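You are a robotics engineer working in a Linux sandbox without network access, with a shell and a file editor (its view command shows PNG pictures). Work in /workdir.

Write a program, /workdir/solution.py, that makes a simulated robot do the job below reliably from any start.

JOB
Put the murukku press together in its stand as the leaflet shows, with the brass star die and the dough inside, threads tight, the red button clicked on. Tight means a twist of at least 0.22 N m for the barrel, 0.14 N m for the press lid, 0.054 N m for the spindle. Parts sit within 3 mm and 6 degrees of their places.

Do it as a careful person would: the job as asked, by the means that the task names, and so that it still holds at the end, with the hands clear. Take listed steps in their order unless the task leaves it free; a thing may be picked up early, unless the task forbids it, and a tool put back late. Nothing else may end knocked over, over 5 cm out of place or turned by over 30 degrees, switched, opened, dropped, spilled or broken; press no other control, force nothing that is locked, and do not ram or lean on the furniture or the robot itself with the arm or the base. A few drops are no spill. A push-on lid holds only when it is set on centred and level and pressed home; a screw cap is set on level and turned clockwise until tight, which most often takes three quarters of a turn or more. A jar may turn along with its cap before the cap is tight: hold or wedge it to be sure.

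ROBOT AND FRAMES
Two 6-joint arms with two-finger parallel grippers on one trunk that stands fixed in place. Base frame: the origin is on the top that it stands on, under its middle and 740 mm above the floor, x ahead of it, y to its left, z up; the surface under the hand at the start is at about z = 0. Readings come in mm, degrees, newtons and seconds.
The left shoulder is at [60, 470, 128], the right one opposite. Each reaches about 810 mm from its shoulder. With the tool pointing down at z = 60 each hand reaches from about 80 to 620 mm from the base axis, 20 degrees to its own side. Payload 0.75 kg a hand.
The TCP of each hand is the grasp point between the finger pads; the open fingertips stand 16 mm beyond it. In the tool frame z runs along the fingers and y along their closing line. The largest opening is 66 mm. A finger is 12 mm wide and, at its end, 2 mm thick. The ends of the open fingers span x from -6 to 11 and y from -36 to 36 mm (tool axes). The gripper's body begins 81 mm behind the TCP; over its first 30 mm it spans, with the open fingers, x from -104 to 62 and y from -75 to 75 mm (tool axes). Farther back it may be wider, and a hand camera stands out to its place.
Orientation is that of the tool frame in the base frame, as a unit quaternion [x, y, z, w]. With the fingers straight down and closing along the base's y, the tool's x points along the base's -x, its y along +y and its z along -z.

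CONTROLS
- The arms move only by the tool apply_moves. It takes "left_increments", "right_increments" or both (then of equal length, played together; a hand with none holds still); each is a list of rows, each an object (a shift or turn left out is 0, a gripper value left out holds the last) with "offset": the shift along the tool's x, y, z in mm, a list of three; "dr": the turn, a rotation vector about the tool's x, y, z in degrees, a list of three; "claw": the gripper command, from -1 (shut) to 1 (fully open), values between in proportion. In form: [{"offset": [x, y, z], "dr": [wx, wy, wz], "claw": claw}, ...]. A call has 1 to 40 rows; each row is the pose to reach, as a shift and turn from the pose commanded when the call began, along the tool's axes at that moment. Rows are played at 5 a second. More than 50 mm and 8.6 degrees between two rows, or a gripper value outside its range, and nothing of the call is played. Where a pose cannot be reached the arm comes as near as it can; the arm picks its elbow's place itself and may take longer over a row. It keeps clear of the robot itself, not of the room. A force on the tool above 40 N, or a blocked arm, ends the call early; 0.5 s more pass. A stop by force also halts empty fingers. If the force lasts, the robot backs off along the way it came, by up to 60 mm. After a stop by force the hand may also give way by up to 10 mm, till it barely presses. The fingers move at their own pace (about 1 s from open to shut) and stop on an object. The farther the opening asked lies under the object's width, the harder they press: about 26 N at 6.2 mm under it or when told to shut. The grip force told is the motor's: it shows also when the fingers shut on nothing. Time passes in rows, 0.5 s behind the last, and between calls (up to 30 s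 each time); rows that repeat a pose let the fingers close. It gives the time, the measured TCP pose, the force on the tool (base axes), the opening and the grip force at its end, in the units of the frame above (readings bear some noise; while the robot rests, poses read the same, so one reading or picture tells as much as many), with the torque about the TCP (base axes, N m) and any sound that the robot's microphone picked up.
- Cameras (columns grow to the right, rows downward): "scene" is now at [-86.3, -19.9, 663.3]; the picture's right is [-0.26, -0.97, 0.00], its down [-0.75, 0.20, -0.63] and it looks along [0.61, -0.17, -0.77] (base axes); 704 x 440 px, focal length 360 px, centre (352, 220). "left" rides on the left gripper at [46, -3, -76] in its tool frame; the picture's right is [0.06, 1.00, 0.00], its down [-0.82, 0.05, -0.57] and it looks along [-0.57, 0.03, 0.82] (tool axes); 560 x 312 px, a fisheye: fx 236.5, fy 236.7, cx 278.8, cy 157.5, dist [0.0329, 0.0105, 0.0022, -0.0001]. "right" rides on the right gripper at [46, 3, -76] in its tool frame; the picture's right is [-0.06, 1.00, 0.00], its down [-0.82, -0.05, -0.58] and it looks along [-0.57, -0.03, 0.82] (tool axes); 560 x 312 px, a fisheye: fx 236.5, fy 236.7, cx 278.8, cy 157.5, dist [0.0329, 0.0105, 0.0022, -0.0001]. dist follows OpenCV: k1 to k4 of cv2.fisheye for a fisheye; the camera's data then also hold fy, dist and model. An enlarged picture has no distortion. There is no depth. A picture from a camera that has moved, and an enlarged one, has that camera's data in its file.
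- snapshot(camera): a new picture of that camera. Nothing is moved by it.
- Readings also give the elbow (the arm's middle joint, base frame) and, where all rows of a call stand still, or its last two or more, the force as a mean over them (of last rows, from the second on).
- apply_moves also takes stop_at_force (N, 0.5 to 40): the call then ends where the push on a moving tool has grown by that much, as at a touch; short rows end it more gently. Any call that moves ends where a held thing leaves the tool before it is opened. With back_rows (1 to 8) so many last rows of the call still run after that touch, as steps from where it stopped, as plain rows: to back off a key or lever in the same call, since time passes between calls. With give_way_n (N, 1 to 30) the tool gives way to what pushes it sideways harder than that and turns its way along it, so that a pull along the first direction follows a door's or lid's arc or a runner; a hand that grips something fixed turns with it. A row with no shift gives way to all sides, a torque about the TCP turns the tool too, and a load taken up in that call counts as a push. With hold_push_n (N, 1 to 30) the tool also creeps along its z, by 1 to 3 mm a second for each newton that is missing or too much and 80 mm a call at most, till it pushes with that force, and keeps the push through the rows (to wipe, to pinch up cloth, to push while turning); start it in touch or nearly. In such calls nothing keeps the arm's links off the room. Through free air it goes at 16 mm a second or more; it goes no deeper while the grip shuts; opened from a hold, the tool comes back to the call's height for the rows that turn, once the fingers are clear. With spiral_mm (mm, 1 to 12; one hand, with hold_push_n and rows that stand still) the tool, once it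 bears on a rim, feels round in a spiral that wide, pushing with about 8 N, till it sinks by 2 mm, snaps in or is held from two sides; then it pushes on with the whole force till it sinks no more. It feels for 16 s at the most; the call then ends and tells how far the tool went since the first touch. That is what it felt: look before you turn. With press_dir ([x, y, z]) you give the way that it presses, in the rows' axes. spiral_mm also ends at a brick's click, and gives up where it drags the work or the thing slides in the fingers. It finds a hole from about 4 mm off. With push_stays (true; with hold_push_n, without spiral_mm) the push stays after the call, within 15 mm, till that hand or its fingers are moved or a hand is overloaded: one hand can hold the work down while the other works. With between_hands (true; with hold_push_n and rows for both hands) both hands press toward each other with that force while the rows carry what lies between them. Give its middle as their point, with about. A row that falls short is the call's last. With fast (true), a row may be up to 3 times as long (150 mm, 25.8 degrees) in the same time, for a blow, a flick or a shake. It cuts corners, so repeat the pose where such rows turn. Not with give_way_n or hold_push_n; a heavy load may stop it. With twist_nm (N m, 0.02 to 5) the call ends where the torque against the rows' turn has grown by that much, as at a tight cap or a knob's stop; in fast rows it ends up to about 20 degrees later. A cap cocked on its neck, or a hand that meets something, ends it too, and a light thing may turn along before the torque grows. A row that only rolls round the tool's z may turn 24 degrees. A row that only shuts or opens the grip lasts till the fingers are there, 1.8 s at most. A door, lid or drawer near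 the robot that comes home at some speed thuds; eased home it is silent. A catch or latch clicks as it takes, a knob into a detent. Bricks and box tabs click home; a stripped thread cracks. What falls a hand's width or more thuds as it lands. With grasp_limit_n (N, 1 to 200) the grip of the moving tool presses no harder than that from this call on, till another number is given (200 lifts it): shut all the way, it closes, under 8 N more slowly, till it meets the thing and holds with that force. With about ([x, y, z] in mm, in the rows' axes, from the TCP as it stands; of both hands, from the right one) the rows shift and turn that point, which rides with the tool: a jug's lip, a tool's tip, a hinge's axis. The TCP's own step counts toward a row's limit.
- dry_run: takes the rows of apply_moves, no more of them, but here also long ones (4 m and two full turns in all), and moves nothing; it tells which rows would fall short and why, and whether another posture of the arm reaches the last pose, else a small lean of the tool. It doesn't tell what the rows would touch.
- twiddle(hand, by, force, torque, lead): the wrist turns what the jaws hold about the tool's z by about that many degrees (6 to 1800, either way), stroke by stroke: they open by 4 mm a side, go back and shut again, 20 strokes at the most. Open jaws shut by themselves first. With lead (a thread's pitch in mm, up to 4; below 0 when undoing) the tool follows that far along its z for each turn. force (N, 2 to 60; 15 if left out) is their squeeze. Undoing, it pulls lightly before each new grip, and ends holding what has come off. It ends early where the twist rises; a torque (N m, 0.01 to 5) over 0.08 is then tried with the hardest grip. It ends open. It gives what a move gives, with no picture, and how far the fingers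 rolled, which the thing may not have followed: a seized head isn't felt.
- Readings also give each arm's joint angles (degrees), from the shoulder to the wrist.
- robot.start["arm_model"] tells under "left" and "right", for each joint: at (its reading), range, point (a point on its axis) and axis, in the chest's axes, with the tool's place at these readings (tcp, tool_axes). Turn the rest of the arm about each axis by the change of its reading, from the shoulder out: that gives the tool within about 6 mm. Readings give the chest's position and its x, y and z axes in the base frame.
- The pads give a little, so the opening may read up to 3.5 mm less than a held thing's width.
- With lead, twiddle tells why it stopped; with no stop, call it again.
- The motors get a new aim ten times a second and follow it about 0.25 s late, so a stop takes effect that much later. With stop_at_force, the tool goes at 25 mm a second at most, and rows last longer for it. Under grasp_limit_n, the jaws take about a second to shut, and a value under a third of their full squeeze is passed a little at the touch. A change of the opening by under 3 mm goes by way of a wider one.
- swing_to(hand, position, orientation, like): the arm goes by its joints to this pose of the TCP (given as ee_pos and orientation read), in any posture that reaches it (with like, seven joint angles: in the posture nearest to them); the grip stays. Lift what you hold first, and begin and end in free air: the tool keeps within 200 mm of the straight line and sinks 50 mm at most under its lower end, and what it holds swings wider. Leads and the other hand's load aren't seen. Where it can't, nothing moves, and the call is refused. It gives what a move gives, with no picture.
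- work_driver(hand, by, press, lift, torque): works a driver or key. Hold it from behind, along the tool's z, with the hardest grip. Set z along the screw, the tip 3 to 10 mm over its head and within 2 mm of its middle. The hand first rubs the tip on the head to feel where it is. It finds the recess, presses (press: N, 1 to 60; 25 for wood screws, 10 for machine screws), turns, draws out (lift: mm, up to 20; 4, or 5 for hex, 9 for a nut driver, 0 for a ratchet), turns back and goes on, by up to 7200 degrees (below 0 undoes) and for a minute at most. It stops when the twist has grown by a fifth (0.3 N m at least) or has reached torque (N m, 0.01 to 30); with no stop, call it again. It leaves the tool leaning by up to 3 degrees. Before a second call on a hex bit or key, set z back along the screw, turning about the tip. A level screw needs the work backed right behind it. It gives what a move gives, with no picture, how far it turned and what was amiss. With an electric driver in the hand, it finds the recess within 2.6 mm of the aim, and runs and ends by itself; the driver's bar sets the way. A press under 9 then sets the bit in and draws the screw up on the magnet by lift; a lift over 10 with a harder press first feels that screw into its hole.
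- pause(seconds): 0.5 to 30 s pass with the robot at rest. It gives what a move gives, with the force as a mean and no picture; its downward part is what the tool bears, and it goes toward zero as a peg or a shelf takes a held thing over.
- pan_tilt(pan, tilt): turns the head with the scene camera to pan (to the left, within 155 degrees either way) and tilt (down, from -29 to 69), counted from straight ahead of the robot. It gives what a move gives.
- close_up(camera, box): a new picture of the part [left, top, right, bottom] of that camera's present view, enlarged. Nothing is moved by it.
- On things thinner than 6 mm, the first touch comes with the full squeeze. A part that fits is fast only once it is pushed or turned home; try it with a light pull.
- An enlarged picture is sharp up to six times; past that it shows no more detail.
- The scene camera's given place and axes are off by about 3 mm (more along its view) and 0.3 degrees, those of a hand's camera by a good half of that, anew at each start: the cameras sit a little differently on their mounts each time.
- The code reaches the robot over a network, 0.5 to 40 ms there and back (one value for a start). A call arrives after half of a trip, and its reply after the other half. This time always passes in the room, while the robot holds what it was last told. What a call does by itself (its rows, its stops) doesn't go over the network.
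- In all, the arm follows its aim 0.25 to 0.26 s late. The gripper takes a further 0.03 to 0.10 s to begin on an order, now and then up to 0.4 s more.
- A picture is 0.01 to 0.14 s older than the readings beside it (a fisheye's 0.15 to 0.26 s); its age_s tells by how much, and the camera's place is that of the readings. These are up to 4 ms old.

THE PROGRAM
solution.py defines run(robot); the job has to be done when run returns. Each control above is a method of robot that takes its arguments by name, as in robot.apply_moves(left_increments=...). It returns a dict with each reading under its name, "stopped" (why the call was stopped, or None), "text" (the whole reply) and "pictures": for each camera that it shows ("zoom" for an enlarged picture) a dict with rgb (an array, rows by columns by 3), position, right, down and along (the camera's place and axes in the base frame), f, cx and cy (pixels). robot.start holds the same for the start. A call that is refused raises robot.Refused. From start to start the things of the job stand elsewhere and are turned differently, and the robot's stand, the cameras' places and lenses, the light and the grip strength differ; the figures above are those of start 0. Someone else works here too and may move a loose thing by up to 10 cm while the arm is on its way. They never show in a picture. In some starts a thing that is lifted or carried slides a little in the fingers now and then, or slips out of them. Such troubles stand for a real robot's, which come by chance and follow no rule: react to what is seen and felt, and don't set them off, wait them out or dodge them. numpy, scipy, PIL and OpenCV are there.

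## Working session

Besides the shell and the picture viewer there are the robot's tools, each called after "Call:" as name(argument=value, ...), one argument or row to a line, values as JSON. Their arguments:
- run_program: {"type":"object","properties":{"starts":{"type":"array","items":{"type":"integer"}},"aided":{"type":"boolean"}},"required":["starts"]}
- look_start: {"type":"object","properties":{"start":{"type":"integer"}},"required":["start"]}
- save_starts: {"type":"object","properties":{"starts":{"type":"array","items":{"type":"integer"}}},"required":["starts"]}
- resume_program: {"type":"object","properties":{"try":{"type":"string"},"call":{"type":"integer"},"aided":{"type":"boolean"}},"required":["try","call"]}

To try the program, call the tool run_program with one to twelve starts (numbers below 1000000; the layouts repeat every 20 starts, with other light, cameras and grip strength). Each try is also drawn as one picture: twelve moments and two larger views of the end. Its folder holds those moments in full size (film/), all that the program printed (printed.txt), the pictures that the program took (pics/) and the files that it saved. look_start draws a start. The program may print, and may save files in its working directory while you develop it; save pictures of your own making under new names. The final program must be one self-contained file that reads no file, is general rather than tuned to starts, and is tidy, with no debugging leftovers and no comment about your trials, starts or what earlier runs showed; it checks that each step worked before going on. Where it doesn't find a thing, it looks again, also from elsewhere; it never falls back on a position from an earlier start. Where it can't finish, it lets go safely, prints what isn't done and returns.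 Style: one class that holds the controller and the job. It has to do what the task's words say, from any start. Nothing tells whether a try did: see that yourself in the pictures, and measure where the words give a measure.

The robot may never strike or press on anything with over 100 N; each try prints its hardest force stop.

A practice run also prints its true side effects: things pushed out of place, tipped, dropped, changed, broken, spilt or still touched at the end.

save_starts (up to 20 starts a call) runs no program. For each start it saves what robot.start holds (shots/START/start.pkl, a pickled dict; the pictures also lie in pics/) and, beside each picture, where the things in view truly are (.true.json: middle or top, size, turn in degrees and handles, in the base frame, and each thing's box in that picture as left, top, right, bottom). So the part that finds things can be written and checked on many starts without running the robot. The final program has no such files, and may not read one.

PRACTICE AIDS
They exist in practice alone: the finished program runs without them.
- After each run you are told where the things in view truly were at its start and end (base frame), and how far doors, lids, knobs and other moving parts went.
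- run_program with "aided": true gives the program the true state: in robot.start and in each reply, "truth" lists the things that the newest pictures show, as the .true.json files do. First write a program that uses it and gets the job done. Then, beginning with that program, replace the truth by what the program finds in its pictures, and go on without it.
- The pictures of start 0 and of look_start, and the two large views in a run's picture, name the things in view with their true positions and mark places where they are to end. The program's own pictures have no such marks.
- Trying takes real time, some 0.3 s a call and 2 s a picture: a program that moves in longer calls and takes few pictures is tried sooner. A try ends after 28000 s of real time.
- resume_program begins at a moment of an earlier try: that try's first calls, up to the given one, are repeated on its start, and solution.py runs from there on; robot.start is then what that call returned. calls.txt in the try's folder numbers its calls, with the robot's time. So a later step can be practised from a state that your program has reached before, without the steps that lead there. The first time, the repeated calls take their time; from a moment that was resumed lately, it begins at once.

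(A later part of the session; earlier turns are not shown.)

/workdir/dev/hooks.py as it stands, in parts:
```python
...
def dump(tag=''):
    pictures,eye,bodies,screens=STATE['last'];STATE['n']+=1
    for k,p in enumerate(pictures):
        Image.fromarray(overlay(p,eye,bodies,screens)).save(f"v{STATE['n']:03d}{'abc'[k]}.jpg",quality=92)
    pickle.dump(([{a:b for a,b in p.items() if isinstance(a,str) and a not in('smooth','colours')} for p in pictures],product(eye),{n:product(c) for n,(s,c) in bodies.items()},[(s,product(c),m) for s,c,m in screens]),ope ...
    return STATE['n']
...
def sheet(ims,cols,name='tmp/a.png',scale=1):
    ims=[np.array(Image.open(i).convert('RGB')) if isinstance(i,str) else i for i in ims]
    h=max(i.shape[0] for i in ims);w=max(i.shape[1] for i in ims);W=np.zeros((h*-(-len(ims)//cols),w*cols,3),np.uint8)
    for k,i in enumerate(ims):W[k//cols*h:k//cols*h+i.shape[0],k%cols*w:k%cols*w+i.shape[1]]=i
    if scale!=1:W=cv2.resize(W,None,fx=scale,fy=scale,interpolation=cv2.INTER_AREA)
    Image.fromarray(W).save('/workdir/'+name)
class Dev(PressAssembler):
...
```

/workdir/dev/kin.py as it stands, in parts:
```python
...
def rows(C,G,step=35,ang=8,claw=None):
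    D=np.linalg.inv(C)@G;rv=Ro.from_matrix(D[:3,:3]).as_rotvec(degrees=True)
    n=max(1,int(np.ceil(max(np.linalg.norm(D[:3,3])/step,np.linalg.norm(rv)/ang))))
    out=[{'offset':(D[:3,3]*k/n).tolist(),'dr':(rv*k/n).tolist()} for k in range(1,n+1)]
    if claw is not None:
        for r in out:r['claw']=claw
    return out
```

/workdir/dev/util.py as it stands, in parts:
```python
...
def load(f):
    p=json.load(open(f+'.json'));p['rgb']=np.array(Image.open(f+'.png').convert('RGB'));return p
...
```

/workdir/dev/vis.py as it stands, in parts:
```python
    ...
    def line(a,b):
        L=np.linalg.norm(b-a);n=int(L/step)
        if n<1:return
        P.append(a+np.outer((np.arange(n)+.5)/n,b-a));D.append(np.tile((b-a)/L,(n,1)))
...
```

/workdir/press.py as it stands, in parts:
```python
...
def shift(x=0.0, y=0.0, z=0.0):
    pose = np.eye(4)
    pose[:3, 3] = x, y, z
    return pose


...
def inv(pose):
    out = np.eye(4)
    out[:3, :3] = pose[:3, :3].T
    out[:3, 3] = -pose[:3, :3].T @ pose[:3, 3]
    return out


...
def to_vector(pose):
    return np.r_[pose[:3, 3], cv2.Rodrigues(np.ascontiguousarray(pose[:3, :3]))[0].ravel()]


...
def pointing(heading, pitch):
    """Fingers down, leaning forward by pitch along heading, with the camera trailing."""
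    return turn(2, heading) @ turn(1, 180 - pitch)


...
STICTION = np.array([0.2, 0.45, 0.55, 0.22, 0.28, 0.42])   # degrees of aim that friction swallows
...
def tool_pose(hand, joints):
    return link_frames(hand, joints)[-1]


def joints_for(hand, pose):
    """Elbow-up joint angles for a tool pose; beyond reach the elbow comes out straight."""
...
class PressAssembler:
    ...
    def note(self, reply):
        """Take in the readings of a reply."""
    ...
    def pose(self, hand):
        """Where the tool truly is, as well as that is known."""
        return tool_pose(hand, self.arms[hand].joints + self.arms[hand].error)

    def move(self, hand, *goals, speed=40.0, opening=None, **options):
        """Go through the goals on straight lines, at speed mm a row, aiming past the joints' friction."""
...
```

```bash
cd /workdir && cat dev/hooks.py dev/sh.py dev/util.py && cat runs/007_start15/printed.txt
```

```text
"""development helpers: overlays, logging, truth"""
import sys,time,pickle,json; sys.path.insert(0,'/workdir')
import numpy as np, cv2, press
from press import *
from PIL import Image
np.set_printoptions(precision=2,suppress=True,linewidth=200)
NAME={'die cup':'cup','dough roll':'dough','press crank':'crank','press lid':'lid','end button':'button','iron stand':'stand','press board':'board'}
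def overlay(picture,eye,bodies,screens):
    cam=product(eye);img=picture['rgb'].copy();poses={n:product(c) for n,(s,c) in bodies.items()}
    for k,(n,(s,c)) in enumerate(bodies.items()):
        oth=[(bodies[o][0],poses[o],-.15) for o in bodies if o!=n]+[(a,product(b),m) for a,b,m in screens]
        P,D=visible_edges(picture,cam,s,poses[n],oth,spacing=6)
        for u in project(picture,cam,P):cv2.circle(img,(int(u[0]*16),int(u[1]*16)),12,(0,255,255) if len(c)>1 else (255,0,255),-1,cv2.LINE_AA,4)
    return img
STATE={'n':0,'save':True,'last':None}
_fit=press.fit_edges
def fit_logged(pictures,eye,bodies,screens,reaches):
    out=_fit(pictures,eye,bodies,screens,reaches);STATE['last']=(pictures,eye,bodies,screens);return out
press.fit_edges=fit_logged
def dump(tag=''):
    pictures,eye,bodies,screens=STATE['last'];STATE['n']+=1
    for k,p in enumerate(pictures):
        Image.fromarray(overlay(p,eye,bodies,screens)).save(f"v{STATE['n']:03d}{'abc'[k]}.jpg",quality=92)
    pickle.dump(([{a:b for a,b in p.items() if isinstance(a,str) and a not in('smooth','colours')} for p in pictures],product(eye),{n:product(c) for n,(s,c) in bodies.items()},[(s,product(c),m) for s,c,m in screens]),open(f"v{STATE['n']:03d}.pkl",'wb'))
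    return STATE['n']
def things_from_truth(tr):
    out={}
    for t in tr:
        n=NAME.get(t['name'],t['name']);P=shift(t['centre'][0],t['centre'][1],t['foot_top_z'][0])@turn(2,t['yaw'])
        if n=='crank':P=P@shift(-32.3)
        if n=='leaflet':P=shift(t['centre'][0],t['centre'][1],12)
        if n=='board':
            P=shift(t['centre'][0]-65,t['centre'][1],12);out['mat']=P@shift(-100,-150);out['holder']=P@shift(20,-250);out['leaflet']=P@shift(233,200)
        out[n]=P
    return out
def fmt(P): return f"{P[:3,3]} tilt {np.degrees(P[:2,2])} yaw {yaw_of(P):.1f}"
def sheet(ims,cols,name='tmp/a.png',scale=1):
    ims=[np.array(Image.open(i).convert('RGB')) if isinstance(i,str) else i for i in ims]
    h=max(i.shape[0] for i in ims);w=max(i.shape[1] for i in ims);W=np.zeros((h*-(-len(ims)//cols),w*cols,3),np.uint8)
    for k,i in enumerate(ims):W[k//cols*h:k//cols*h+i.shape[0],k%cols*w:k%cols*w+i.shape[1]]=i
    if scale!=1:W=cv2.resize(W,None,fx=scale,fy=scale,interpolation=cv2.INTER_AREA)
    Image.fromarray(W).save('/workdir/'+name)
class Dev(PressAssembler):
    def look(self,hand,focus=None,*a,**k):
        t0=time.process_time();H0=self.pose(hand);met=super().look(hand,focus,*a,**k);t1=time.process_time()-t0
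        arm=self.arms[hand];H=self.pose(hand)
        print(f"  look#{dump()} {hand[0]} {focus} t={self.reply['time']:.0f} cpu{t1:.1f} dH {H[:3,3]-H0[:3,3]} {apart(H,H0)[1]:.1f}deg",{n:(round(float(m),2),c) for n,(m,c) in met.items() if n in(focus,arm.held)},
              'rest %.2f'%(sum(m*c for n,(m,c) in met.items() if n not in(focus,arm.held))/(1+sum(c for n,(m,c) in met.items() if n not in(focus,arm.held)))),('held '+fmt(inv(shift(*self.things[focus][:3,3]))@H@arm.grip) if arm.held and focus else (fmt(self.things[focus]) if focus else '')),flush=True)
        return met
import sys,glob; sys.path.insert(0,'/workdir/dev')
from hooks import *
d=glob.glob(f'/workdir/runs/{sys.argv[1]}*')[0] if '_' not in sys.argv[1] else '/workdir/runs/'+sys.argv[1].replace('_','_start')
cols=int(sys.argv[2]);sc=float(sys.argv[3]);fs=[]
for a in sys.argv[4:]:
    fs+=sorted(glob.glob(f'{d}/v{int(a):03d}?.jpg'))[-1:] if a.isdigit() else sorted(glob.glob(f'{d}/{a}'))
sheet(fs,cols,scale=sc)
import sys; sys.path.insert(0,'/workdir/dev')
from kin import *; from shapes import *
import json,pickle
from PIL import Image
np.set_printoptions(precision=2,suppress=True,linewidth=200)
def load(f):
    p=json.load(open(f+'.json'));p['rgb']=np.array(Image.open(f+'.png').convert('RGB'));return p
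def truth(i):
    TR={}
    for c in['left','right','scene']:TR.update({t['name']:t for t in json.load(open(f'/workdir/shots/{i%20}/pics/000_{c}.true.json'))['things']})
    return TR
def truepose(t):
    B=T(rot(2,np.radians(t['yaw'])),t['centre'][:2]+[t['foot_top_z'][0]])
    return B@T(p=(-33,0,0)) if t['name']=='press crank' else B
def sheet(ims,cols,name='tmp/a.png',scale=1):
    h=max(i.shape[0] for i in ims);w=max(i.shape[1] for i in ims);W=np.zeros((h*-(-len(ims)//cols),w*cols,3),np.uint8)
    for k,i in enumerate(ims):W[k//cols*h:k//cols*h+i.shape[0],k%cols*w:k%cols*w+i.shape[1]]=i
    if scale!=1:W=cv2.resize(W,None,fx=scale,fy=scale,interpolation=cv2.INTER_AREA)
    Image.fromarray(W).save('/workdir/'+name)
def world(i):
    TR=truth(i);S=np.array(TR['iron stand']['centre'][:2]+[12.])
    W={n:(SH[n],truepose(t)) for n,t in TR.items() if n in SH and t['tilt']==0}
    for n in['sev die','ribbon die']:
        if n in TR:W[n]=(SH['die'],truepose(TR[n]))
    W['holder']=(SH['holder'],T(p=S+[20,-250,0]));W['board']=(SH['board'],T(p=S));W['disc']=(SH['disc'],T(p=S+[-100,-150,0]))
    return W
True [ 47.03  -2.92 -75.11] [ 48.26  -2.59 -77.08]
  look#2 l None t=4 cpu0.9 dH [ 0.02 -2.14  3.29] 4.1deg {} rest 0.87 
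  look#3 l None t=4 cpu0.4 dH [-0.18  0.1  -0.14] 0.1deg {} rest 0.87 
[ 0.86 -0.43 -0.07 -1.   -0.44  5.07]
  look#4 l stand t=9 cpu1.0 dH [-0.02  1.76 -0.51] 0.2deg {'stand': (0.68, 1667)} rest 0.86 [394.27  80.21  12.31] tilt [-0.02  0.03] yaw -90.0
  look#5 l stand t=10 cpu0.4 dH [ 2.12 -1.87 -2.01] 0.4deg {'stand': (0.8, 1195)} rest 0.00 [394.13  80.34  12.34] tilt [-0.02  0.04] yaw -90.0
read err [-0.61  1.3  -3.27] [-0.61  1.3  -3.27] true err [ 2.38 -0.9  -5.62] 0.1 [ 0.67 -0.22  0.05 -0.94 -1.04  4.97]
  look#6 l stand t=12 cpu0.4 dH [-0.33  0.18 -1.85] 0.2deg {'stand': (0.84, 1192)} rest 0.00 [394.15  80.33  12.37] tilt [-0.02  0.03] yaw -90.0
read err [-2.47  1.06 -5.44] [-2.47  1.06 -5.44] true err [-1.95  0.91 -7.65] 0.48 [ 0.67 -0.37  0.68 -0.89 -1.7   4.96]
  look#7 l stand t=13 cpu0.4 dH [-0.88  0.74 -0.93] 0.1deg {'stand': (0.85, 1177)} rest 0.00 [394.22  80.27  12.39] tilt [-0.02  0.03] yaw -90.0
read err [-2.79  0.83 -2.2 ] [-2.79  0.83 -2.2 ] true err [-2.88  1.29 -3.51] 0.51 [ 0.7  -0.66  1.35 -0.93 -2.18  4.92]
  look#8 l stand t=14 cpu0.4 dH [-0.78  0.33 -0.03] 0.1deg {'stand': (0.84, 1130)} rest 0.00 [394.26  80.25  12.39] tilt [-0.02  0.03] yaw -90.0
read err [ 0.24 -1.94  3.76] [ 0.24 -1.94  3.76] true err [ 0.2  -1.87  3.34] 0.52 [ 0.72 -0.91  1.8  -0.87 -2.47  4.9 ]
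  look#9 l stand t=15 cpu0.3 dH [0.22 0.11 0.57] 0.2deg {'stand': (0.84, 1143)} rest 0.00 [394.25  80.25  12.38] tilt [-0.01  0.02] yaw -90.0
read err [ 0.65 -2.52  2.36] [ 0.65 -2.52  2.36] true err [ 1.62 -2.66  2.56] 0.63 [ 0.7  -1.01  1.87 -0.88 -2.56  4.79]
  look#10 l stand t=16 cpu0.4 dH [ 0.87 -1.11  0.13] 0.3deg {'stand': (0.82, 1200)} rest 0.00 [394.19  80.32  12.38] tilt [-0.01  0.02] yaw -90.0
read err [-1.24  1.57 -2.15] [-1.24  1.57 -2.15] true err [ 0.45  0.14 -2.4 ] 0.14 [ 0.72 -0.96  1.75 -0.91 -2.82  4.78]
  look#11 l stand t=20 cpu0.9 dH [-0.44 -0.55  2.29] 1.1deg {'stand': (0.63, 1653)} rest 0.88 [393.84  80.56  12.51] tilt [-0.01  0.03] yaw -90.0
  look#12 l stand t=24 cpu0.4 dH [ 0.92 -1.8  -1.46] 0.8deg {'stand': (0.71, 1201)} rest 0.00 [393.8   80.63  12.53] tilt [-0.01  0.02] yaw -90.0
read err [-1.28  1.12 -2.25] [ 0.18 -1.01  0.19] true err [ 2.29 -3.44 -1.79] 1.01 [ 0.79 -0.45  0.72 -0.74 -1.93  4.69]
  look#13 l stand t=27 cpu0.4 dH [-0.89  0.78 -1.09] 0.3deg {'stand': (0.73, 1254)} rest 0.00 [393.86  80.58  12.55] tilt [-0.01  0.02] yaw -89.9
read err [ 0.05 -0.81  1.17] [ 0.64 -0.73 -0.93] true err [ 0.89 -0.53 -2.56] 0.23 [ 0.8  -0.44  0.83 -0.78 -1.75  4.69]
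  look#14 l stand t=31 cpu0.4 dH [ 0.13 -0.07 -0.11] 0.0deg {'stand': (0.73, 1229)} rest 0.00 [393.85  80.58  12.55] tilt [-0.01  0.02] yaw -89.9
read err [ 0.04  0.25 -0.39] [ 0.04 -0.84  0.9 ] true err [ 1.31 -1.49  0.24] 0.25 [ 0.8  -0.42  0.83 -0.78 -1.79  4.65]
  look#15 l stand t=34 cpu0.5 dH [-0.52 -0.58  0.09] 0.2deg {'stand': (0.75, 1217)} rest 0.00 [393.89  80.63  12.55] tilt [-0.01  0.02] yaw -89.9
read err [ 0.27 -0.51  2.69] [1.75 0.24 1.03] true err [ 2.33 -0.98  0.57] 0.22 [ 0.8  -0.43  0.85 -0.43 -1.84  4.42]
  look#16 l stand t=37 cpu0.4 dH [ 1.13 -0.34  0.33] 0.4deg {'stand': (0.76, 1180)} rest 0.00 [393.82  80.65  12.54] tilt [-0.01  0.02] yaw -89.9
read err [ 1.21 -1.09 -0.55] [ 0.44  1.58 -2.18] true err [ 2.75  0.6  -2.39] 0.48 [ 0.85 -0.36  0.71 -0.88 -1.96  4.61]
  look#17 l stand t=41 cpu0.3 dH [ 0.14  0.32 -0.29] 0.1deg {'stand': (0.76, 1186)} rest 0.00 [393.81  80.63  12.55] tilt [-0.01  0.02] yaw -89.9
read err [-0.29 -0.77  0.38] [-1.   -0.08 -0.11] true err [ 0.33 -0.39 -0.95] 0.25 [ 0.79 -0.38  0.82 -0.76 -2.09  4.45]
  look#18 l stand t=44 cpu0.6 dH [0.49 2.35 2.88] 0.8deg {'stand': (0.61, 1587)} rest 0.85 [394.05  80.6   12.76] tilt [-0.    0.03] yaw -89.9
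  look#19 l stand t=46 cpu0.4 dH [ 0.9  -0.93 -0.8 ] 0.6deg {'stand': (0.76, 1196)} rest 0.00 [394.01  80.64  12.77] tilt [0.   0.03] yaw -89.9
read err [-0.2   0.29 -3.4 ] [-0.2   0.29 -3.4 ] true err [ 1.68 -1.27 -4.97] 0.54 [ 0.84 -0.5   0.66 -1.67 -1.66  5.73]
  look#20 l stand t=47 cpu0.4 dH [ 0.46  0.14 -0.88] 0.1deg {'stand': (0.78, 1189)} rest 0.00 [393.98  80.63  12.79] tilt [0.   0.03] yaw -89.9
read err [-1.55 -0.37 -3.36] [-1.55 -0.37 -3.36] true err [-0.07 -0.86 -5.03] 0.34 [ 0.83 -0.42  0.72 -1.87 -1.83  5.86]
  look#21 l stand t=48 cpu0.3 dH [-1.04 -0.43 -0.37] 0.2deg {'stand': (0.76, 1176)} rest 0.00 [394.06  80.66  12.79] tilt [0.   0.03] yaw -89.9
read err [-0.03  1.61 -1.57] [-0.03  1.61 -1.57] true err [-0.13  0.52 -2.74] 0.59 [ 0.92 -0.41  0.76 -1.73 -1.79  5.9 ]
  look#22 l stand t=49 cpu0.3 dH [0.36 0.6  1.  ] 0.2deg {'stand': (0.79, 1173)} rest 0.00 [394.03  80.62  12.78] tilt [0.   0.04] yaw -89.9
read err [ 0.24 -1.29  0.33] [ 0.24 -1.29  0.33] true err [ 1.58 -1.31  0.55] 0.5 [ 0.87 -0.46  0.59 -1.74 -1.43  5.78]
  look#23 l stand t=50 cpu0.3 dH [ 0.1  -0.29 -0.11] 0.1deg {'stand': (0.76, 1153)} rest 0.00 [394.03  80.64  12.78] tilt [0.   0.04] yaw -89.9
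read err [ 1.28 -1.25 -0.17] [ 1.28 -1.25 -0.17] true err [ 2.35 -2.18 -1.05] 0.34 [ 0.86 -0.44  0.61 -1.69 -1.56  5.74]
  look#24 l stand t=51 cpu0.4 dH [ 0.43 -0.71 -0.12] 0.1deg {'stand': (0.76, 1144)} rest 0.00 [393.99  80.69  12.78] tilt [0.   0.04] yaw -89.9
read err [ 1.52  1.61 -2.28] [ 1.52  1.61 -2.28] true err [ 2.95  0.21 -3.18] 0.39 [ 0.86 -0.32  0.46 -1.66 -1.6   5.73]
  look#25 l stand t=55 cpu1.1 dH [-2.59  0.94  1.88] 0.9deg {'stand': (0.64, 1634)} rest 0.86 [393.66  80.53  12.93] tilt [-0.02  0.05] yaw -89.9
  look#26 l stand t=59 cpu0.3 dH [ 0.18  0.47 -3.85] 0.2deg {'stand': (0.78, 1127)} rest 0.00 [393.65  80.5   12.97] tilt [-0.01  0.05] yaw -89.9
read err [ 4.6  -2.22  3.29] [-0.6  -2.06 -0.87] true err [ 0.93 -2.1  -5.69] 0.68 [ 0.68 -0.56  1.23 -0.88 -1.86  4.86]
  look#27 l stand t=60 cpu0.4 dH [-0.57 -1.6   1.07] 0.5deg {'stand': (0.8, 1146)} rest 0.00 [393.7   80.62  12.95] tilt [-0.01  0.05] yaw -89.9
read err [0.03 0.29 0.15] [0.03 0.29 0.15] true err [ 0.76 -1.93  0.27] 0.7 [ 0.8  -0.76  1.4  -0.74 -2.31  4.83]
  look#28 l stand t=63 cpu0.3 dH [0.72 0.45 0.91] 0.3deg {'stand': (0.8, 1134)} rest 0.00 [393.65  80.59  12.94] tilt [-0.01  0.04] yaw -89.9
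read err [ 0.07 -0.93  4.32] [ 1.57 -0.16 -1.27] true err [ 3.64 -0.3  -1.3 ] 0.49 [ 0.71 -0.96  1.58 -0.73 -2.57  4.82]
  look#29 l stand t=67 cpu0.4 dH [-0.32 -0.3  -0.73] 0.1deg {'stand': (0.77, 1129)} rest 0.00 [393.67  80.61  12.95] tilt [-0.    0.04] yaw -89.9
read err [-0.02  0.26 -0.9 ] [-1.04 -0.94 -0.58] true err [-0.03 -1.85 -2.26] 0.37 [ 0.76 -0.96  1.73 -0.73 -2.79  4.82]
  look#30 l stand t=70 cpu0.4 dH [ 0.43 -0.09  0.53] 0.2deg {'stand': (0.8, 1186)} rest 0.00 [393.64  80.62  12.94] tilt [-0.    0.04] yaw -89.9
read err [ 0.45 -0.18  2.4 ] [-0.62  1.04 -1.86] true err [ 1.16  0.33 -2.27] 0.31 [ 0.73 -1.03  1.77 -0.72 -2.92  4.79]
  look#31 l stand t=72 cpu0.3 dH [-0.19  0.64 -0.98] 0.1deg {'stand': (0.77, 1145)} rest 0.00 [393.66  80.56  12.96] tilt [-0.    0.04] yaw -89.9
read err [-0.01  1.55 -2.41] [-0.3  -0.16 -0.11] true err [ 0.85 -0.08 -2.05] 0.24 [ 0.71 -1.07  2.02 -0.76 -3.1   4.8 ]
```

```bash
cd /workdir && sed -n 340,415p press.py; python dev/sh.py 007 3 0.7 4 5 10 12 19 31; nproc; free -m
```

```text
    profile = 0
    for side in (-1.5, 0.0, 1.5):
        grid = ((pixels + side * normals[:, ::-1] * [1, -1])[:, None] + steps[:, None] * normals[:, None]).astype(np.float32)
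        profile = profile + cv2.remap(smooth(picture), grid, None, cv2.INTER_LINEAR, borderMode=cv2.BORDER_REPLICATE) / 3
    slope = np.linalg.norm(profile[:, 2:] - profile[:, :-2], axis=2) / 2
    before, here, after, steps = slope[:, :-2], slope[:, 1:-1], slope[:, 2:], steps[2:-2]
    merit = np.sqrt(np.minimum(here, 40)) * np.exp(-0.5 * (steps / (0.7 * reach)) ** 2)
    merit *= (here > before) & (here >= after) & (here > 2.0)
    best = np.arange(len(pixels)), merit.argmax(1)
    offset = steps[best[1]] + 0.5 * (before - after)[best] / np.minimum((before - 2 * here + after)[best], -1e-6)
    found = merit[best] > 0
    return offset * found, here[best] * found


def edge_support(picture, pixels, normals, spread):
    """How well the picture bears out edges of these normals, give or take spread pixels (0 to 1 each)."""
    shrink = max(1.0, spread / 3)
    key = "support", round(spread)
    if key not in picture:
        small = cv2.resize(smooth(picture), None, fx=1 / shrink, fy=1 / shrink, interpolation=cv2.INTER_AREA)
        dx, dy = cv2.Sobel(small, -1, 1, 0, scale=1 / 8), cv2.Sobel(small, -1, 0, 1, scale=1 / 8)
        xx, xy, yy = (dx * dx).sum(2), (dx * dy).sum(2), (dy * dy).sum(2)
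        power = [np.sqrt(np.abs(xx * c.real ** 2 + 2 * xy * c.real * c.imag + yy * c.imag ** 2))
                 for c in np.exp(1j * np.pi * np.arange(8) / 8).tolist()]
        maps = []
        for k in range(8):
            clear = np.maximum(power[k] - 1.2 * power[k - 4], 0)
            clear = clear / (clear + 5)
            maps.append(cv2.GaussianBlur(cv2.dilate(clear, np.ones((3, 3), np.uint8)) if spread > 2 else clear, (0, 0), 0.8))
        picture[key] = np.array(maps), shrink
    maps, shrink = picture[key]
    sector = np.round(np.arctan2(normals[..., 1], normals[..., 0]) * 8 / np.pi).astype(int) % 8
    at = ((pixels + 0.5) / shrink).astype(int)
    return maps[sector, np.clip(at[..., 1], 0, maps.shape[1] - 1), np.clip(at[..., 0], 0, maps.shape[2] - 1)]


def unknown(pose, mm=0.0, degrees=0.0):
    """A pose to be fitted, with how far it may be off along and about its own axes."""
    spread = np.r_[np.broadcast_to(mm, 3), np.radians(np.broadcast_to(degrees, 3))] + 1e-6
    return SimpleNamespace(pose=pose.copy(), prior=pose.copy(), spread=spread)


def product(chain):
    pose = np.eye(4)
    for link in chain:
        pose = pose @ getattr(link, "pose", link)
    return pose


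def fit_edges(pictures, eye, bodies, screens, reaches):
    """Fit the unknown links in the chains of the eye and the bodies to the edges in the pictures.

    bodies maps names to (shape, chain), screens lists (shape, chain, margin) that only hide things,
    reaches gives the search width in mm for each round. Returns for each body the share of its
    edge points that were met and their number.
    """
    chains = [eye] + [chain for _, chain in bodies.values()]
    links = list({id(link): link for chain in chains for link in chain if hasattr(link, "pose")}.values())
    column = {id(link): 6 * k for k, link in enumerate(links)}
    spread = np.concatenate([link.spread for link in links])
    samples, tally = {}, {}
    for round_, reach in enumerate(reaches):
        normal_matrix = np.eye(len(spread))
        pull = -np.concatenate([to_vector(inv(link.prior) @ link.pose) for link in links]) / spread
        camera = product(eye)
        poses = {name: product(chain) for name, (_, chain) in bodies.items()}
        tally = {name: np.zeros(2) for name in bodies}
        for k, picture in enumerate(pictures):
            for name, (shape, chain) in bodies.items():
                pose = poses[name]
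                if round_ % 4 == 0:
                    others = [(bodies[other][0], poses[other], -0.15) for other in bodies if other != name]
                    others += [(solid, product(place), margin) for solid, place, margin in screens]
                    points, directions = visible_edges(picture, camera, shape, pose, others)
                    samples[k, name] = carry(inv(pose), points), directions @ pose[:3, :3]
                if len(samples[k, name][0]) < 5:
2
               total        used        free      shared  buff/cache   available
Mem:            3987         294        3573          13         336        3692
Swap:              0           0           0
```

View /workdir/tmp/a.png

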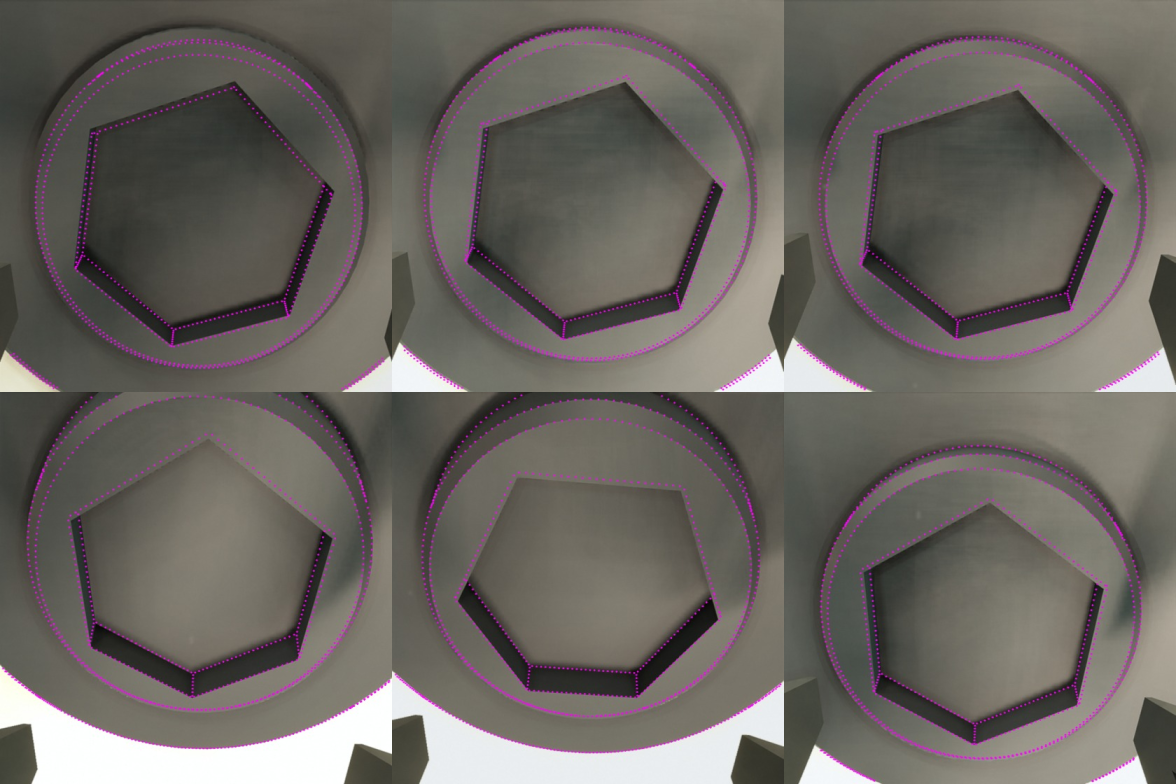

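View /workdir/start0/pics/000_scene.png

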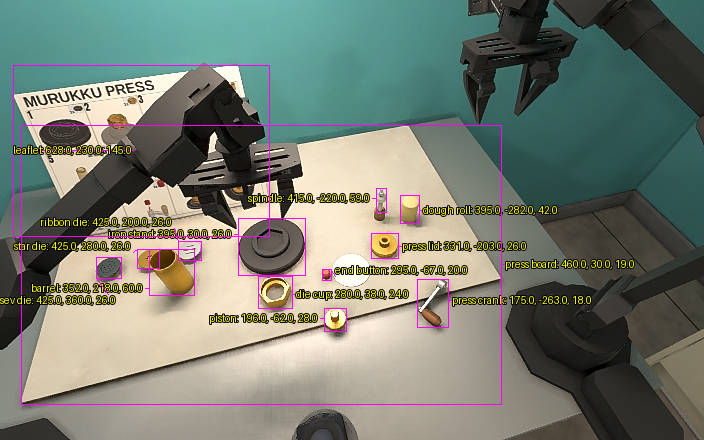

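```bash
cd /workdir && cat > solution.py <<'EOF'
import sys; sys.path.insert(0,'/workdir/dev')
from hooks import *
def rows_for(s,h,qs):
    arm=s.arms[h];aim=tool_pose(h,arm.joints+arm.slack);rows=[]
    for q in qs:
        st=to_vector(inv(aim)@tool_pose(h,q));rows.append({'offset':st[:3].tolist(),'dr':np.degrees(st[3:]).tolist()})
    return rows
def shake(s,h,G,amps,rep):
    arm=s.arms[h];q=joints_for(h,G)
    qs=[q+STICTION*a*(-1)**k for k,a in enumerate(amps) for _ in range(rep)]+[q,q]
    s.note(s.robot.apply_moves(**{h+'_increments':rows_for(s,h,qs)}));arm.slack=np.zeros(6)
def run(robot):
    s=Dev(robot);h='left';arm=s.arms[h]
    s.move('right',shift(300,-480,230)@pointing(0,10))
    rng=np.random.default_rng(1)
    for z,pit in((120,0),(220,25)):
      G0=shift(395,80,z)@pointing(-50,pit)
      s.move(h,G0)
      for name,amps,rep in(('ff',None,0),('a',np.linspace(2.2,.6,12),1),('b',np.linspace(1.7,.5,9),2),('c',np.linspace(3,.8,20),1),('d',np.linspace(1.8,.5,18),2)):
        E=[];Q=[]
        for k in range(9):
            G=shift(*rng.uniform(-2,2,3))@G0
            if amps is None:s.move(h,G)
            else:shake(s,h,G,amps,rep)
            if k>0:E.append(s.pose(h)[:3,3]-G[:3,3]);Q.append(arm.joints-joints_for(h,G))
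        E=np.array(E);print(z,name,'rms',np.sqrt((E**2).mean(0)),'max',np.abs(E).max(0),'joint rms',np.sqrt((np.array(Q)**2).mean(0)),flush=True)
EOF
```

```text
(no output)
```

Call:
run_program(
  starts=[15,17],
)

```text
start 15: the program crashed; ended at 278 s after 76 calls; force stops 0; side effects: none; picture: runs/008_start15/film.png
truly, at the start (base frame, mm): die cup middle [212.0, 224.0, 24.0], turned 82.0 degrees; star die middle [425.0, 330.0, 26.0], turned -90.0 degrees; dough roll middle [233.0, 23.0, 42.0], turned 81.0 degrees; piston middle [428.0, -327.0, 28.0], turned 1.0 degrees; press crank middle [286.0, -286.0, 36.0], turned -41.0 degrees; barrel middle [218.0, 373.0, 60.0], turned 37.0 degrees; press lid middle [517.0, -70.0, 26.0], turned 81.0 degrees; spindle middle [415.0, -170.0, 59.0], turned -90.0 degrees; end button middle [493.0, -180.0, 20.0], turned -130.0 degrees; iron stand middle [395.0, 80.0, 26.0], turned -90.0 degrees; ribbon die middle [425.0, 250.0, 26.0], turned -90.0 degrees; press board middle [460.0, 80.0, 19.0], turned -90.0 degrees; leaflet middle [628.0, 280.0, 145.0], turned -90.0 degrees; sev die middle [425.0, 410.0, 26.0], turned -90.0 degrees
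truly, at the end (base frame, mm): die cup middle [212.0, 224.0, 24.0], turned 82.0 degrees; star die middle [425.0, 330.0, 26.0], turned -90.0 degrees; dough roll middle [233.0, 23.0, 42.0], turned 81.0 degrees; piston middle [428.0, -327.0, 28.0], turned 1.0 degrees; press crank middle [286.0, -286.0, 36.0], turned -41.0 degrees; barrel middle [218.0, 373.0, 60.0], turned 37.0 degrees; press lid middle [517.0, -70.0, 26.0], turned 81.0 degrees; spindle middle [415.0, -170.0, 59.0], turned -90.0 degrees; end button middle [493.0, -180.0, 20.0], turned -130.0 degrees; iron stand middle [395.0, 80.0, 26.0], turned -90.0 degrees; press board middle [460.0, 80.0, 19.0], turned -90.0 degrees; ribbon die middle [425.0, 250.0, 26.0], turned -90.0 degrees; leaflet middle [628.0, 280.0, 145.0], turned -90.0 degrees; sev die middle [425.0, 410.0, 26.0], turned -90.0 degrees
120 ff rms [1.18 1.31 3.03] max [2.22 2.05 6.25] joint rms [0.14 0.38 0.36 0.16 0.26 0.16]
120 a rms [1.53 1.28 2.49] max [2.44 2.33 4.49] joint rms [0.13 0.31 0.44 0.1  0.44 0.12]
120 b rms [1.27 1.75 3.34] max [2.46 2.46 5.88] joint rms [0.19 0.28 0.44 0.05 0.28 0.17]
120 c rms [0.79 1.12 1.39] max [1.27 1.95 2.32] joint rms [0.09 0.11 0.34 0.14 0.29 0.15]
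120 d rms [0.7 1.3 1.7] max [1.16 2.05 2.42] joint rms [0.14 0.21 0.23 0.19 0.26 0.12]
220 ff rms [1.12 1.01 1.81] max [2.15 1.6  3.29] joint rms [0.13 0.19 0.29 0.1  0.25 0.21]
220 a rms [1.35 1.68 1.42] max [1.9  2.77 2.66] joint rms [0.13 0.31 0.29 0.2  0.15 0.14]
220 b rms [1.37 1.07 3.21] max [2.5  1.65 4.31] joint rms [0.12 0.26 0.43 0.23 0.33 0.26]
Traceback (most recent call last):
  File "solution.py", line 24, in run
    else:shake(s,h,G,amps,rep)
         ~~~~~^^^^^^^^^^^^^^^^
  File "solution.py", line 11, in shake
    s.note(s.robot.apply_moves(**{h+'_increments':rows_for(s,h,qs)}));arm.slack=np.zeros(6)
           ~~~~~~~~~~~~~~~~~~~^^^^^^^^^^^^^^^^^^^^^^^^^^^^^^^^^^^^^^
Refused: row 2 steps farther than a row can; nothing moved

start 17: the program crashed; ended at 281 s after 76 calls; force stops 0; side effects: none; picture: runs/008_start17/film.png
truly, at the start (base frame, mm): die cup middle [202.0, -59.0, 24.0], turned 104.0 degrees; star die middle [425.0, 330.0, 26.0], turned -90.0 degrees; dough roll middle [349.0, -97.0, 42.0], turned -143.0 degrees; piston middle [263.0, -134.0, 28.0], turned -130.0 degrees; press crank middle [449.0, -338.0, 36.0], turned -20.0 degrees; barrel middle [258.0, 150.0, 60.0], turned 33.0 degrees; press lid middle [500.0, -97.0, 26.0], turned 131.0 degrees; spindle middle [415.0, -170.0, 59.0], turned -90.0 degrees; end button middle [306.0, -295.0, 20.0], turned 104.0 degrees; sev die middle [425.0, 410.0, 26.0], turned -90.0 degrees; ribbon die middle [425.0, 250.0, 26.0], turned -90.0 degrees; leaflet middle [628.0, 280.0, 145.0], turned -90.0 degrees; iron stand middle [395.0, 80.0, 26.0], turned -90.0 degrees; press board middle [460.0, 80.0, 19.0], turned -90.0 degrees
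truly, at the end (base frame, mm): die cup middle [202.0, -59.0, 24.0], turned 104.0 degrees; star die middle [425.0, 330.0, 26.0], turned -90.0 degrees; dough roll middle [349.0, -97.0, 42.0], turned -143.0 degrees; piston middle [263.0, -134.0, 28.0], turned -130.0 degrees; press crank middle [449.0, -338.0, 36.0], turned -20.0 degrees; barrel middle [258.0, 150.0, 60.0], turned 33.0 degrees; press lid middle [500.0, -97.0, 26.0], turned 131.0 degrees; spindle middle [415.0, -170.0, 59.0], turned -90.0 degrees; end button middle [306.0, -295.0, 20.0], turned 104.0 degrees; iron stand middle [395.0, 80.0, 26.0], turned -90.0 degrees; press board middle [460.0, 80.0, 19.0], turned -90.0 degrees; ribbon die middle [425.0, 250.0, 26.0], turned -90.0 degrees; leaflet middle [628.0, 280.0, 145.0], turned -90.0 degrees; sev die middle [425.0, 410.0, 26.0], turned -90.0 degrees
120 ff rms [1.17 0.78 2.34] max [2.32 1.16 4.89] joint rms [0.11 0.26 0.16 0.15 0.16 0.2 ]
120 a rms [0.93 1.96 2.78] max [1.55 3.76 4.57] joint rms [0.14 0.19 0.43 0.18 0.26 0.1 ]
120 b rms [0.85 0.92 2.92] max [1.24 2.16 4.86] joint rms [0.08 0.32 0.51 0.09 0.31 0.11]
120 c rms [1.1  1.49 1.45] max [1.82 2.43 2.11] joint rms [0.15 0.22 0.35 0.1  0.25 0.09]
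120 d rms [1.73 0.88 2.9 ] max [2.99 1.9  4.47] joint rms [0.15 0.23 0.43 0.12 0.35 0.17]
220 ff rms [1.71 1.82 2.21] max [2.76 3.5  3.83] joint rms [0.23 0.2  0.37 0.09 0.31 0.25]
220 a rms [1.11 1.47 1.8 ] max [1.7  2.52 3.18] joint rms [0.17 0.23 0.19 0.22 0.27 0.18]
220 b rms [0.8  2.02 2.98] max [1.15 4.39 4.69] joint rms [0.16 0.34 0.49 0.22 0.36 0.3 ]
Traceback (most recent call last):
  File "solution.py", line 24, in run
    else:shake(s,h,G,amps,rep)
         ~~~~~^^^^^^^^^^^^^^^^
  File "solution.py", line 11, in shake
    s.note(s.robot.apply_moves(**{h+'_increments':rows_for(s,h,qs)}));arm.slack=np.zeros(6)
           ~~~~~~~~~~~~~~~~~~~^^^^^^^^^^^^^^^^^^^^^^^^^^^^^^^^^^^^^^
Refused: row 2 steps farther than a row can; nothing moved
```

```bash
cd /workdir && cat > solution.py <<'EOF'
import sys; sys.path.insert(0,'/workdir/dev')
from hooks import *
def run(robot):
    s=Dev(robot);h='left';arm=s.arms[h]
    s.move('right',shift(300,-480,230)@pointing(0,10))
    G0=shift(395,80,120)@pointing(-50,10)
    s.move(h,G0)
    C=[tool_pose(h,arm.joints+arm.slack)];q0=joints_for(h,C[0]);log=[]
    def go(tag,*qs,**kw):
        rows=[]
        for q in qs:
            st=to_vector(inv(C[0])@tool_pose(h,q));rows.append({'offset':st[:3].tolist(),'dr':np.degrees(st[3:]).tolist()})
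        C[0]=tool_pose(h,qs[-1]);r=s.note(robot.apply_moves(left_increments=rows,**kw))
        log.append((tag,np.array(qs)-q0,arm.joints-q0,r['time'],r['left_wrist_force'],r['left_torque']))
    rng=np.random.default_rng(0)
    D=np.array([.25,.5,.65,.3,.35,.5])
    for a in list(np.arange(0,3,.125))+list(np.arange(3,-3,-.125))+list(np.arange(-3,0.01,.125)):go('ramp',q0+D*a)
    for k in range(30):
        q=q0+D*rng.uniform(-3,3,6);go('rand',q)
        if k%3==0:go('wait',q,q,q,q,q)
    for k in range(20):
        a=log[-1][1][-1]+q0;q=q0+D*rng.uniform(-3,3,6);go('slow',*[a+(q-a)*t for t in np.linspace(.1,1,10)])
    pickle.dump(log,open('log.pkl','wb'))
EOF
```

```text
(no output)
```

Call:
run_program(
  starts=[15],
  aided=true,
)

```text
start 15: the program ran to its end; ended at 162 s after 159 calls; force stops 0; side effects: none; picture: runs/009_start15/film.png
truly, at the start (base frame, mm): die cup middle [212.0, 224.0, 24.0], turned 82.0 degrees; star die middle [425.0, 330.0, 26.0], turned -90.0 degrees; dough roll middle [233.0, 23.0, 42.0], turned 81.0 degrees; piston middle [428.0, -327.0, 28.0], turned 1.0 degrees; press crank middle [286.0, -286.0, 36.0], turned -41.0 degrees; barrel middle [218.0, 373.0, 60.0], turned 37.0 degrees; press lid middle [517.0, -70.0, 26.0], turned 81.0 degrees; spindle middle [415.0, -170.0, 59.0], turned -90.0 degrees; end button middle [493.0, -180.0, 20.0], turned -130.0 degrees; iron stand middle [395.0, 80.0, 26.0], turned -90.0 degrees; ribbon die middle [425.0, 250.0, 26.0], turned -90.0 degrees; press board middle [460.0, 80.0, 19.0], turned -90.0 degrees; leaflet middle [628.0, 280.0, 145.0], turned -90.0 degrees; sev die middle [425.0, 410.0, 26.0], turned -90.0 degrees
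truly, at the end (base frame, mm): die cup middle [212.0, 224.0, 24.0], turned 82.0 degrees; star die middle [425.0, 330.0, 26.0], turned -90.0 degrees; dough roll middle [233.0, 23.0, 42.0], turned 81.0 degrees; piston middle [428.0, -327.0, 28.0], turned 1.0 degrees; press crank middle [286.0, -286.0, 36.0], turned -41.0 degrees; barrel middle [218.0, 373.0, 60.0], turned 37.0 degrees; press lid middle [517.0, -70.0, 26.0], turned 81.0 degrees; spindle middle [415.0, -170.0, 59.0], turned -90.0 degrees; end button middle [493.0, -180.0, 20.0], turned -130.0 degrees; iron stand middle [395.0, 80.0, 26.0], turned -90.0 degrees; press board middle [460.0, 80.0, 19.0], turned -90.0 degrees; ribbon die middle [425.0, 250.0, 26.0], turned -90.0 degrees; leaflet middle [628.0, 280.0, 145.0], turned -90.0 degrees; sev die middle [425.0, 410.0, 26.0], turned -90.0 degrees
```

```bash
cd /workdir && python -c "import matplotlib; print(matplotlib.__version__)"; cat > dev/plot.py <<'EOF'
import numpy as np,cv2
def panel(series,w=600,h=260,title='',xs=None):
    img=np.full((h,w,3),255,np.uint8);cols=[(200,0,0),(0,0,220),(0,150,0),(200,120,0),(150,0,150),(0,150,150)]
    xs=xs or [np.arange(len(s)) for s in series]
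    X=np.concatenate(xs);Y=np.concatenate(series);x0,x1,y0,y1=X.min(),X.max(),Y.min(),Y.max()+1e-9
    f=lambda x,y:(int(40+(x-x0)/(x1-x0)*(w-50)),int(h-12-(y-y0)/(y1-y0)*(h-30)))
    st=10**np.floor(np.log10((y1-y0)/2));st*=2 if (y1-y0)/st>10 else 1
    for y in np.arange(np.ceil(y0/st)*st,y1,st):cv2.line(img,f(x0,y),f(x1,y),(220,220,220));cv2.putText(img,f'{y:.3g}' if abs(y)>1e-9 else '0',(0,f(x0,y)[1]+4),0,.35,(0,0,0))
    for x,s,c in zip(xs,series,cols):
        p=[f(a,b) for a,b in zip(x,s)];cv2.polylines(img,[np.array(p)],False,c,1,cv2.LINE_AA)
        for q in p:cv2.circle(img,q,1,c,-1)
    cv2.putText(img,title,(50,12),0,.45,(0,0,0));return img
EOF
cat > tmp/p.py <<'EOF'
import sys;sys.path.insert(0,'dev')
from hooks import *;from plot import panel
L=pickle.load(open('runs/009_start15/log.pkl','rb'))
C=np.array([l[1][-1] for l in L]);Q=np.array([l[2] for l in L])
sheet([panel([C[:,j],Q[:,j],C[:,j]-Q[:,j]],w=750,h=330,title=f'j{j+1}') for j in range(6)],2)
EOF
python tmp/p.py
```

```text
Traceback (most recent call last):
  File "<string>", line 1, in <module>
    import matplotlib; print(matplotlib.__version__)
    ^^^^^^^^^^^^^^^^^
ModuleNotFoundError: No module named 'matplotlib'
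```

View /workdir/tmp/a.png

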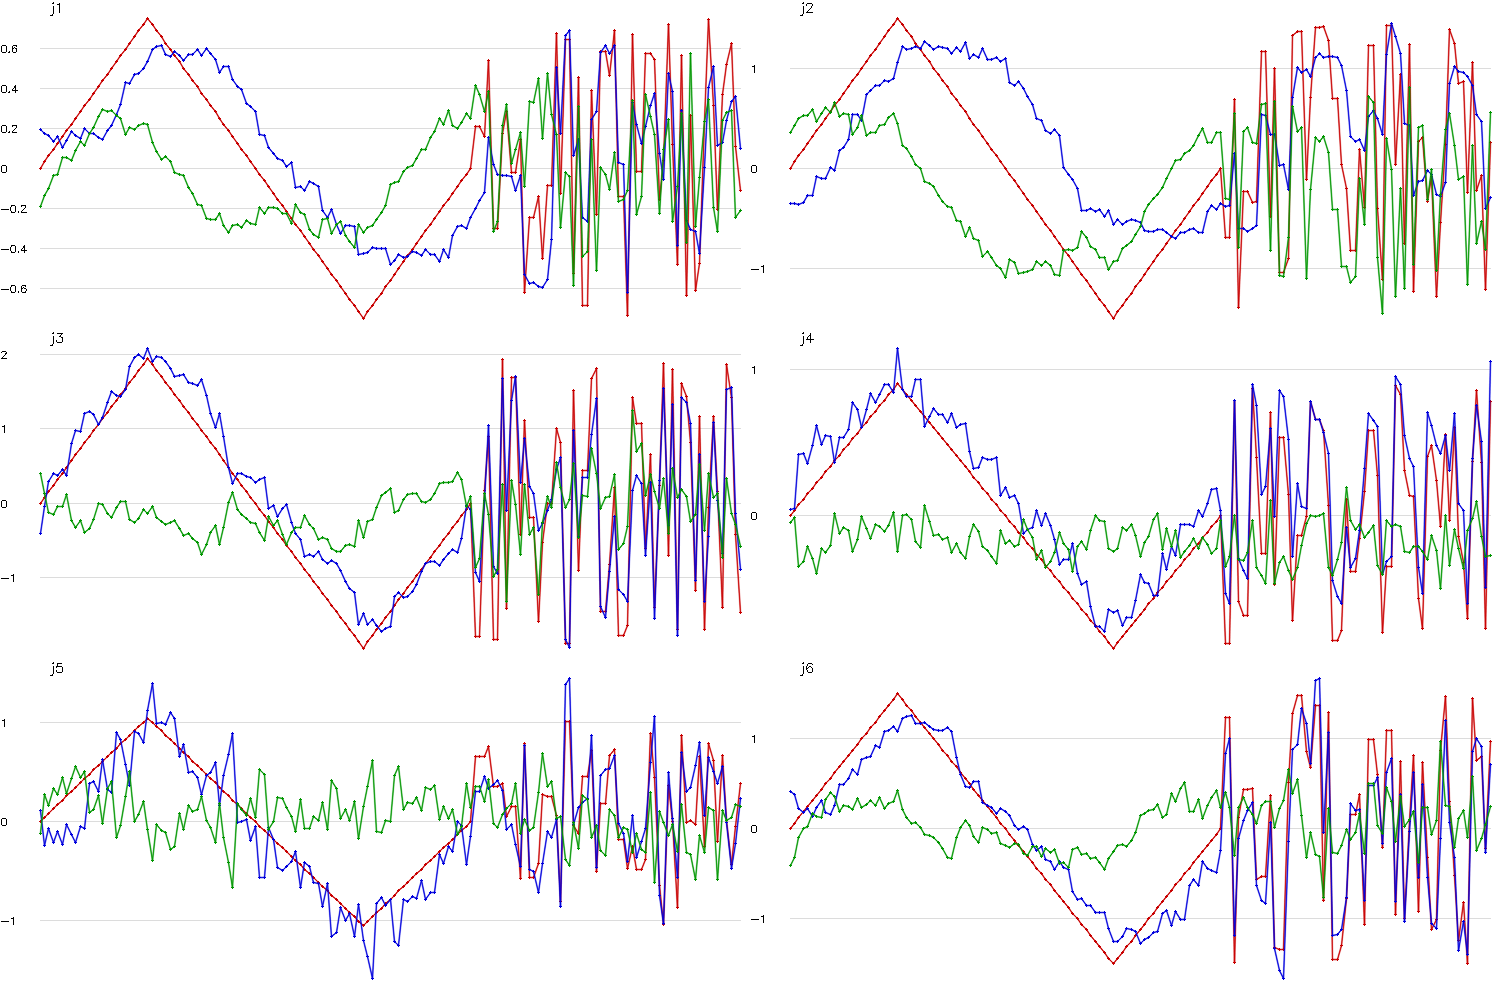

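```bash
cd /workdir && cat > tmp/p.py <<'EOF'
import sys;sys.path.insert(0,'dev')
from hooks import *;from plot import panel
L=pickle.load(open('runs/009_start15/log.pkl','rb'))
q0=joints_for('left',shift(395,80,120)@pointing(-50,10))
T0=tool_pose('left',q0)
f=lambda q:np.r_[tool_pose('left',q0+q)[:3,3]-T0[:3,3],np.degrees(to_vector(inv(T0)@tool_pose('left',q0+q))[3:])]
C=np.array([f(l[1][-1]) for l in L]);Q=np.array([f(l[2]) for l in L])
sheet([panel([C[:97,j],Q[:97,j],Q[:97,j]-C[:97,j]],w=700,h=280,title=f'{j+1}') for j in range(6)],2)
for i,l in enumerate(L):
    if l[0]=='wait':print(Q[i]-Q[i-1],Q[i]-C[i])
EOF
python tmp/p.py; tail -5 runs/009_start15/calls.txt | cut -c1-600; python - <<'EOF'
import pickle
d=pickle.load(open('/workdir/shots/0/start.pkl','rb'))
print({k:v for k,v in d.items() if k not in('pictures','text','arm_model')})
EOF
```

```text
[ 0.19 -0.5   0.61 -0.06 -0.11 -0.1 ] [ 0.59  3.   -6.94  0.19  0.7  -0.21]
[ 0.69  0.21  0.91 -0.06 -0.1  -0.15] [-5.04  0.89 -1.58  0.29  0.54  0.41]
[-0.18  0.89 -1.61  0.04  0.11 -0.05] [ 0.49 -1.62  5.81  0.4  -1.02  0.04]
[ 0.4  -0.3   0.41 -0.04 -0.1   0.11] [  0.44   2.6  -11.72   0.24   1.46  -0.12]
[-1.3  -0.51 -0.4  -0.11  0.05 -0.14] [ 2.17  0.17  3.56  0.14 -0.76 -0.18]
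[-0.  -0.3  0.2  0.  -0.  -0. ] [-1.13  0.7   2.4   0.01  0.14 -0.26]
[ 0.3   0.5  -0.   -0.1   0.05  0.01] [-2.83 -3.92 -3.04  0.34  0.08  0.04]
[-0.11 -0.69  1.31  0.06 -0.15  0.1 ] [-0.96  0.22 -9.65  0.1   1.35 -0.04]
[ 0.6  -0.3  -0.09 -0.05 -0.1   0.  ] [-2.9   0.82  2.69  0.09 -0.04  0.64]
[ 0.42  0.58 -2.21  0.02  0.36 -0.26] [ 0.65 -3.04  4.28  0.09 -0.51  0.42]
155 152.4 s apply_moves
156 154.9 s apply_moves
157 157.4 s apply_moves
158 160.0 s apply_moves
159 162.5 s apply_moves
{'stopped': None, 'time': 0.0, 'left_ee_pos': [286.7, 34.2, 256.9], 'left_orientation': [0.004, 1.0, 0.011, -0.005], 'left_wrist_force': [-0.7, 0.4, -0.1], 'left_torque': [-0.03, -0.04, 0.03], 'left_gripper_width': 66.1, 'left_grip_force': 0.1, 'left_joint angles': [62.5, 34.4, 0.0, 33.1, 0.1, 113.8, 62.1], 'left_elbow': [160.5, 276.5, 341.7], 'right_ee_pos': [318.1, -359.2, 340.9], 'right_orientation': [0.001, 1.0, -0.003, -0.007], 'right_wrist_force': [0.8, 0.4, -0.1], 'right_torque': [-0.03, 0.0, -0.02], 'right_gripper_width': 66.2, 'right_grip_force': 0.0, 'right_joint angles': [23.2, -10.6, 0.0, 79.8, 0.1, 111.7, 23.2], 'right_elbow': [59.8, -468.3, 433.9], 'chest position': [-0.1, -0.2, 128.0], 'chest axes': [[1.0, -0.0002, 0.0], [0.0002, 1.0, 0.0], [0.0, 0.0, 1.0]], 'head pan, tilt': [-15.1, 50.7]}
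```

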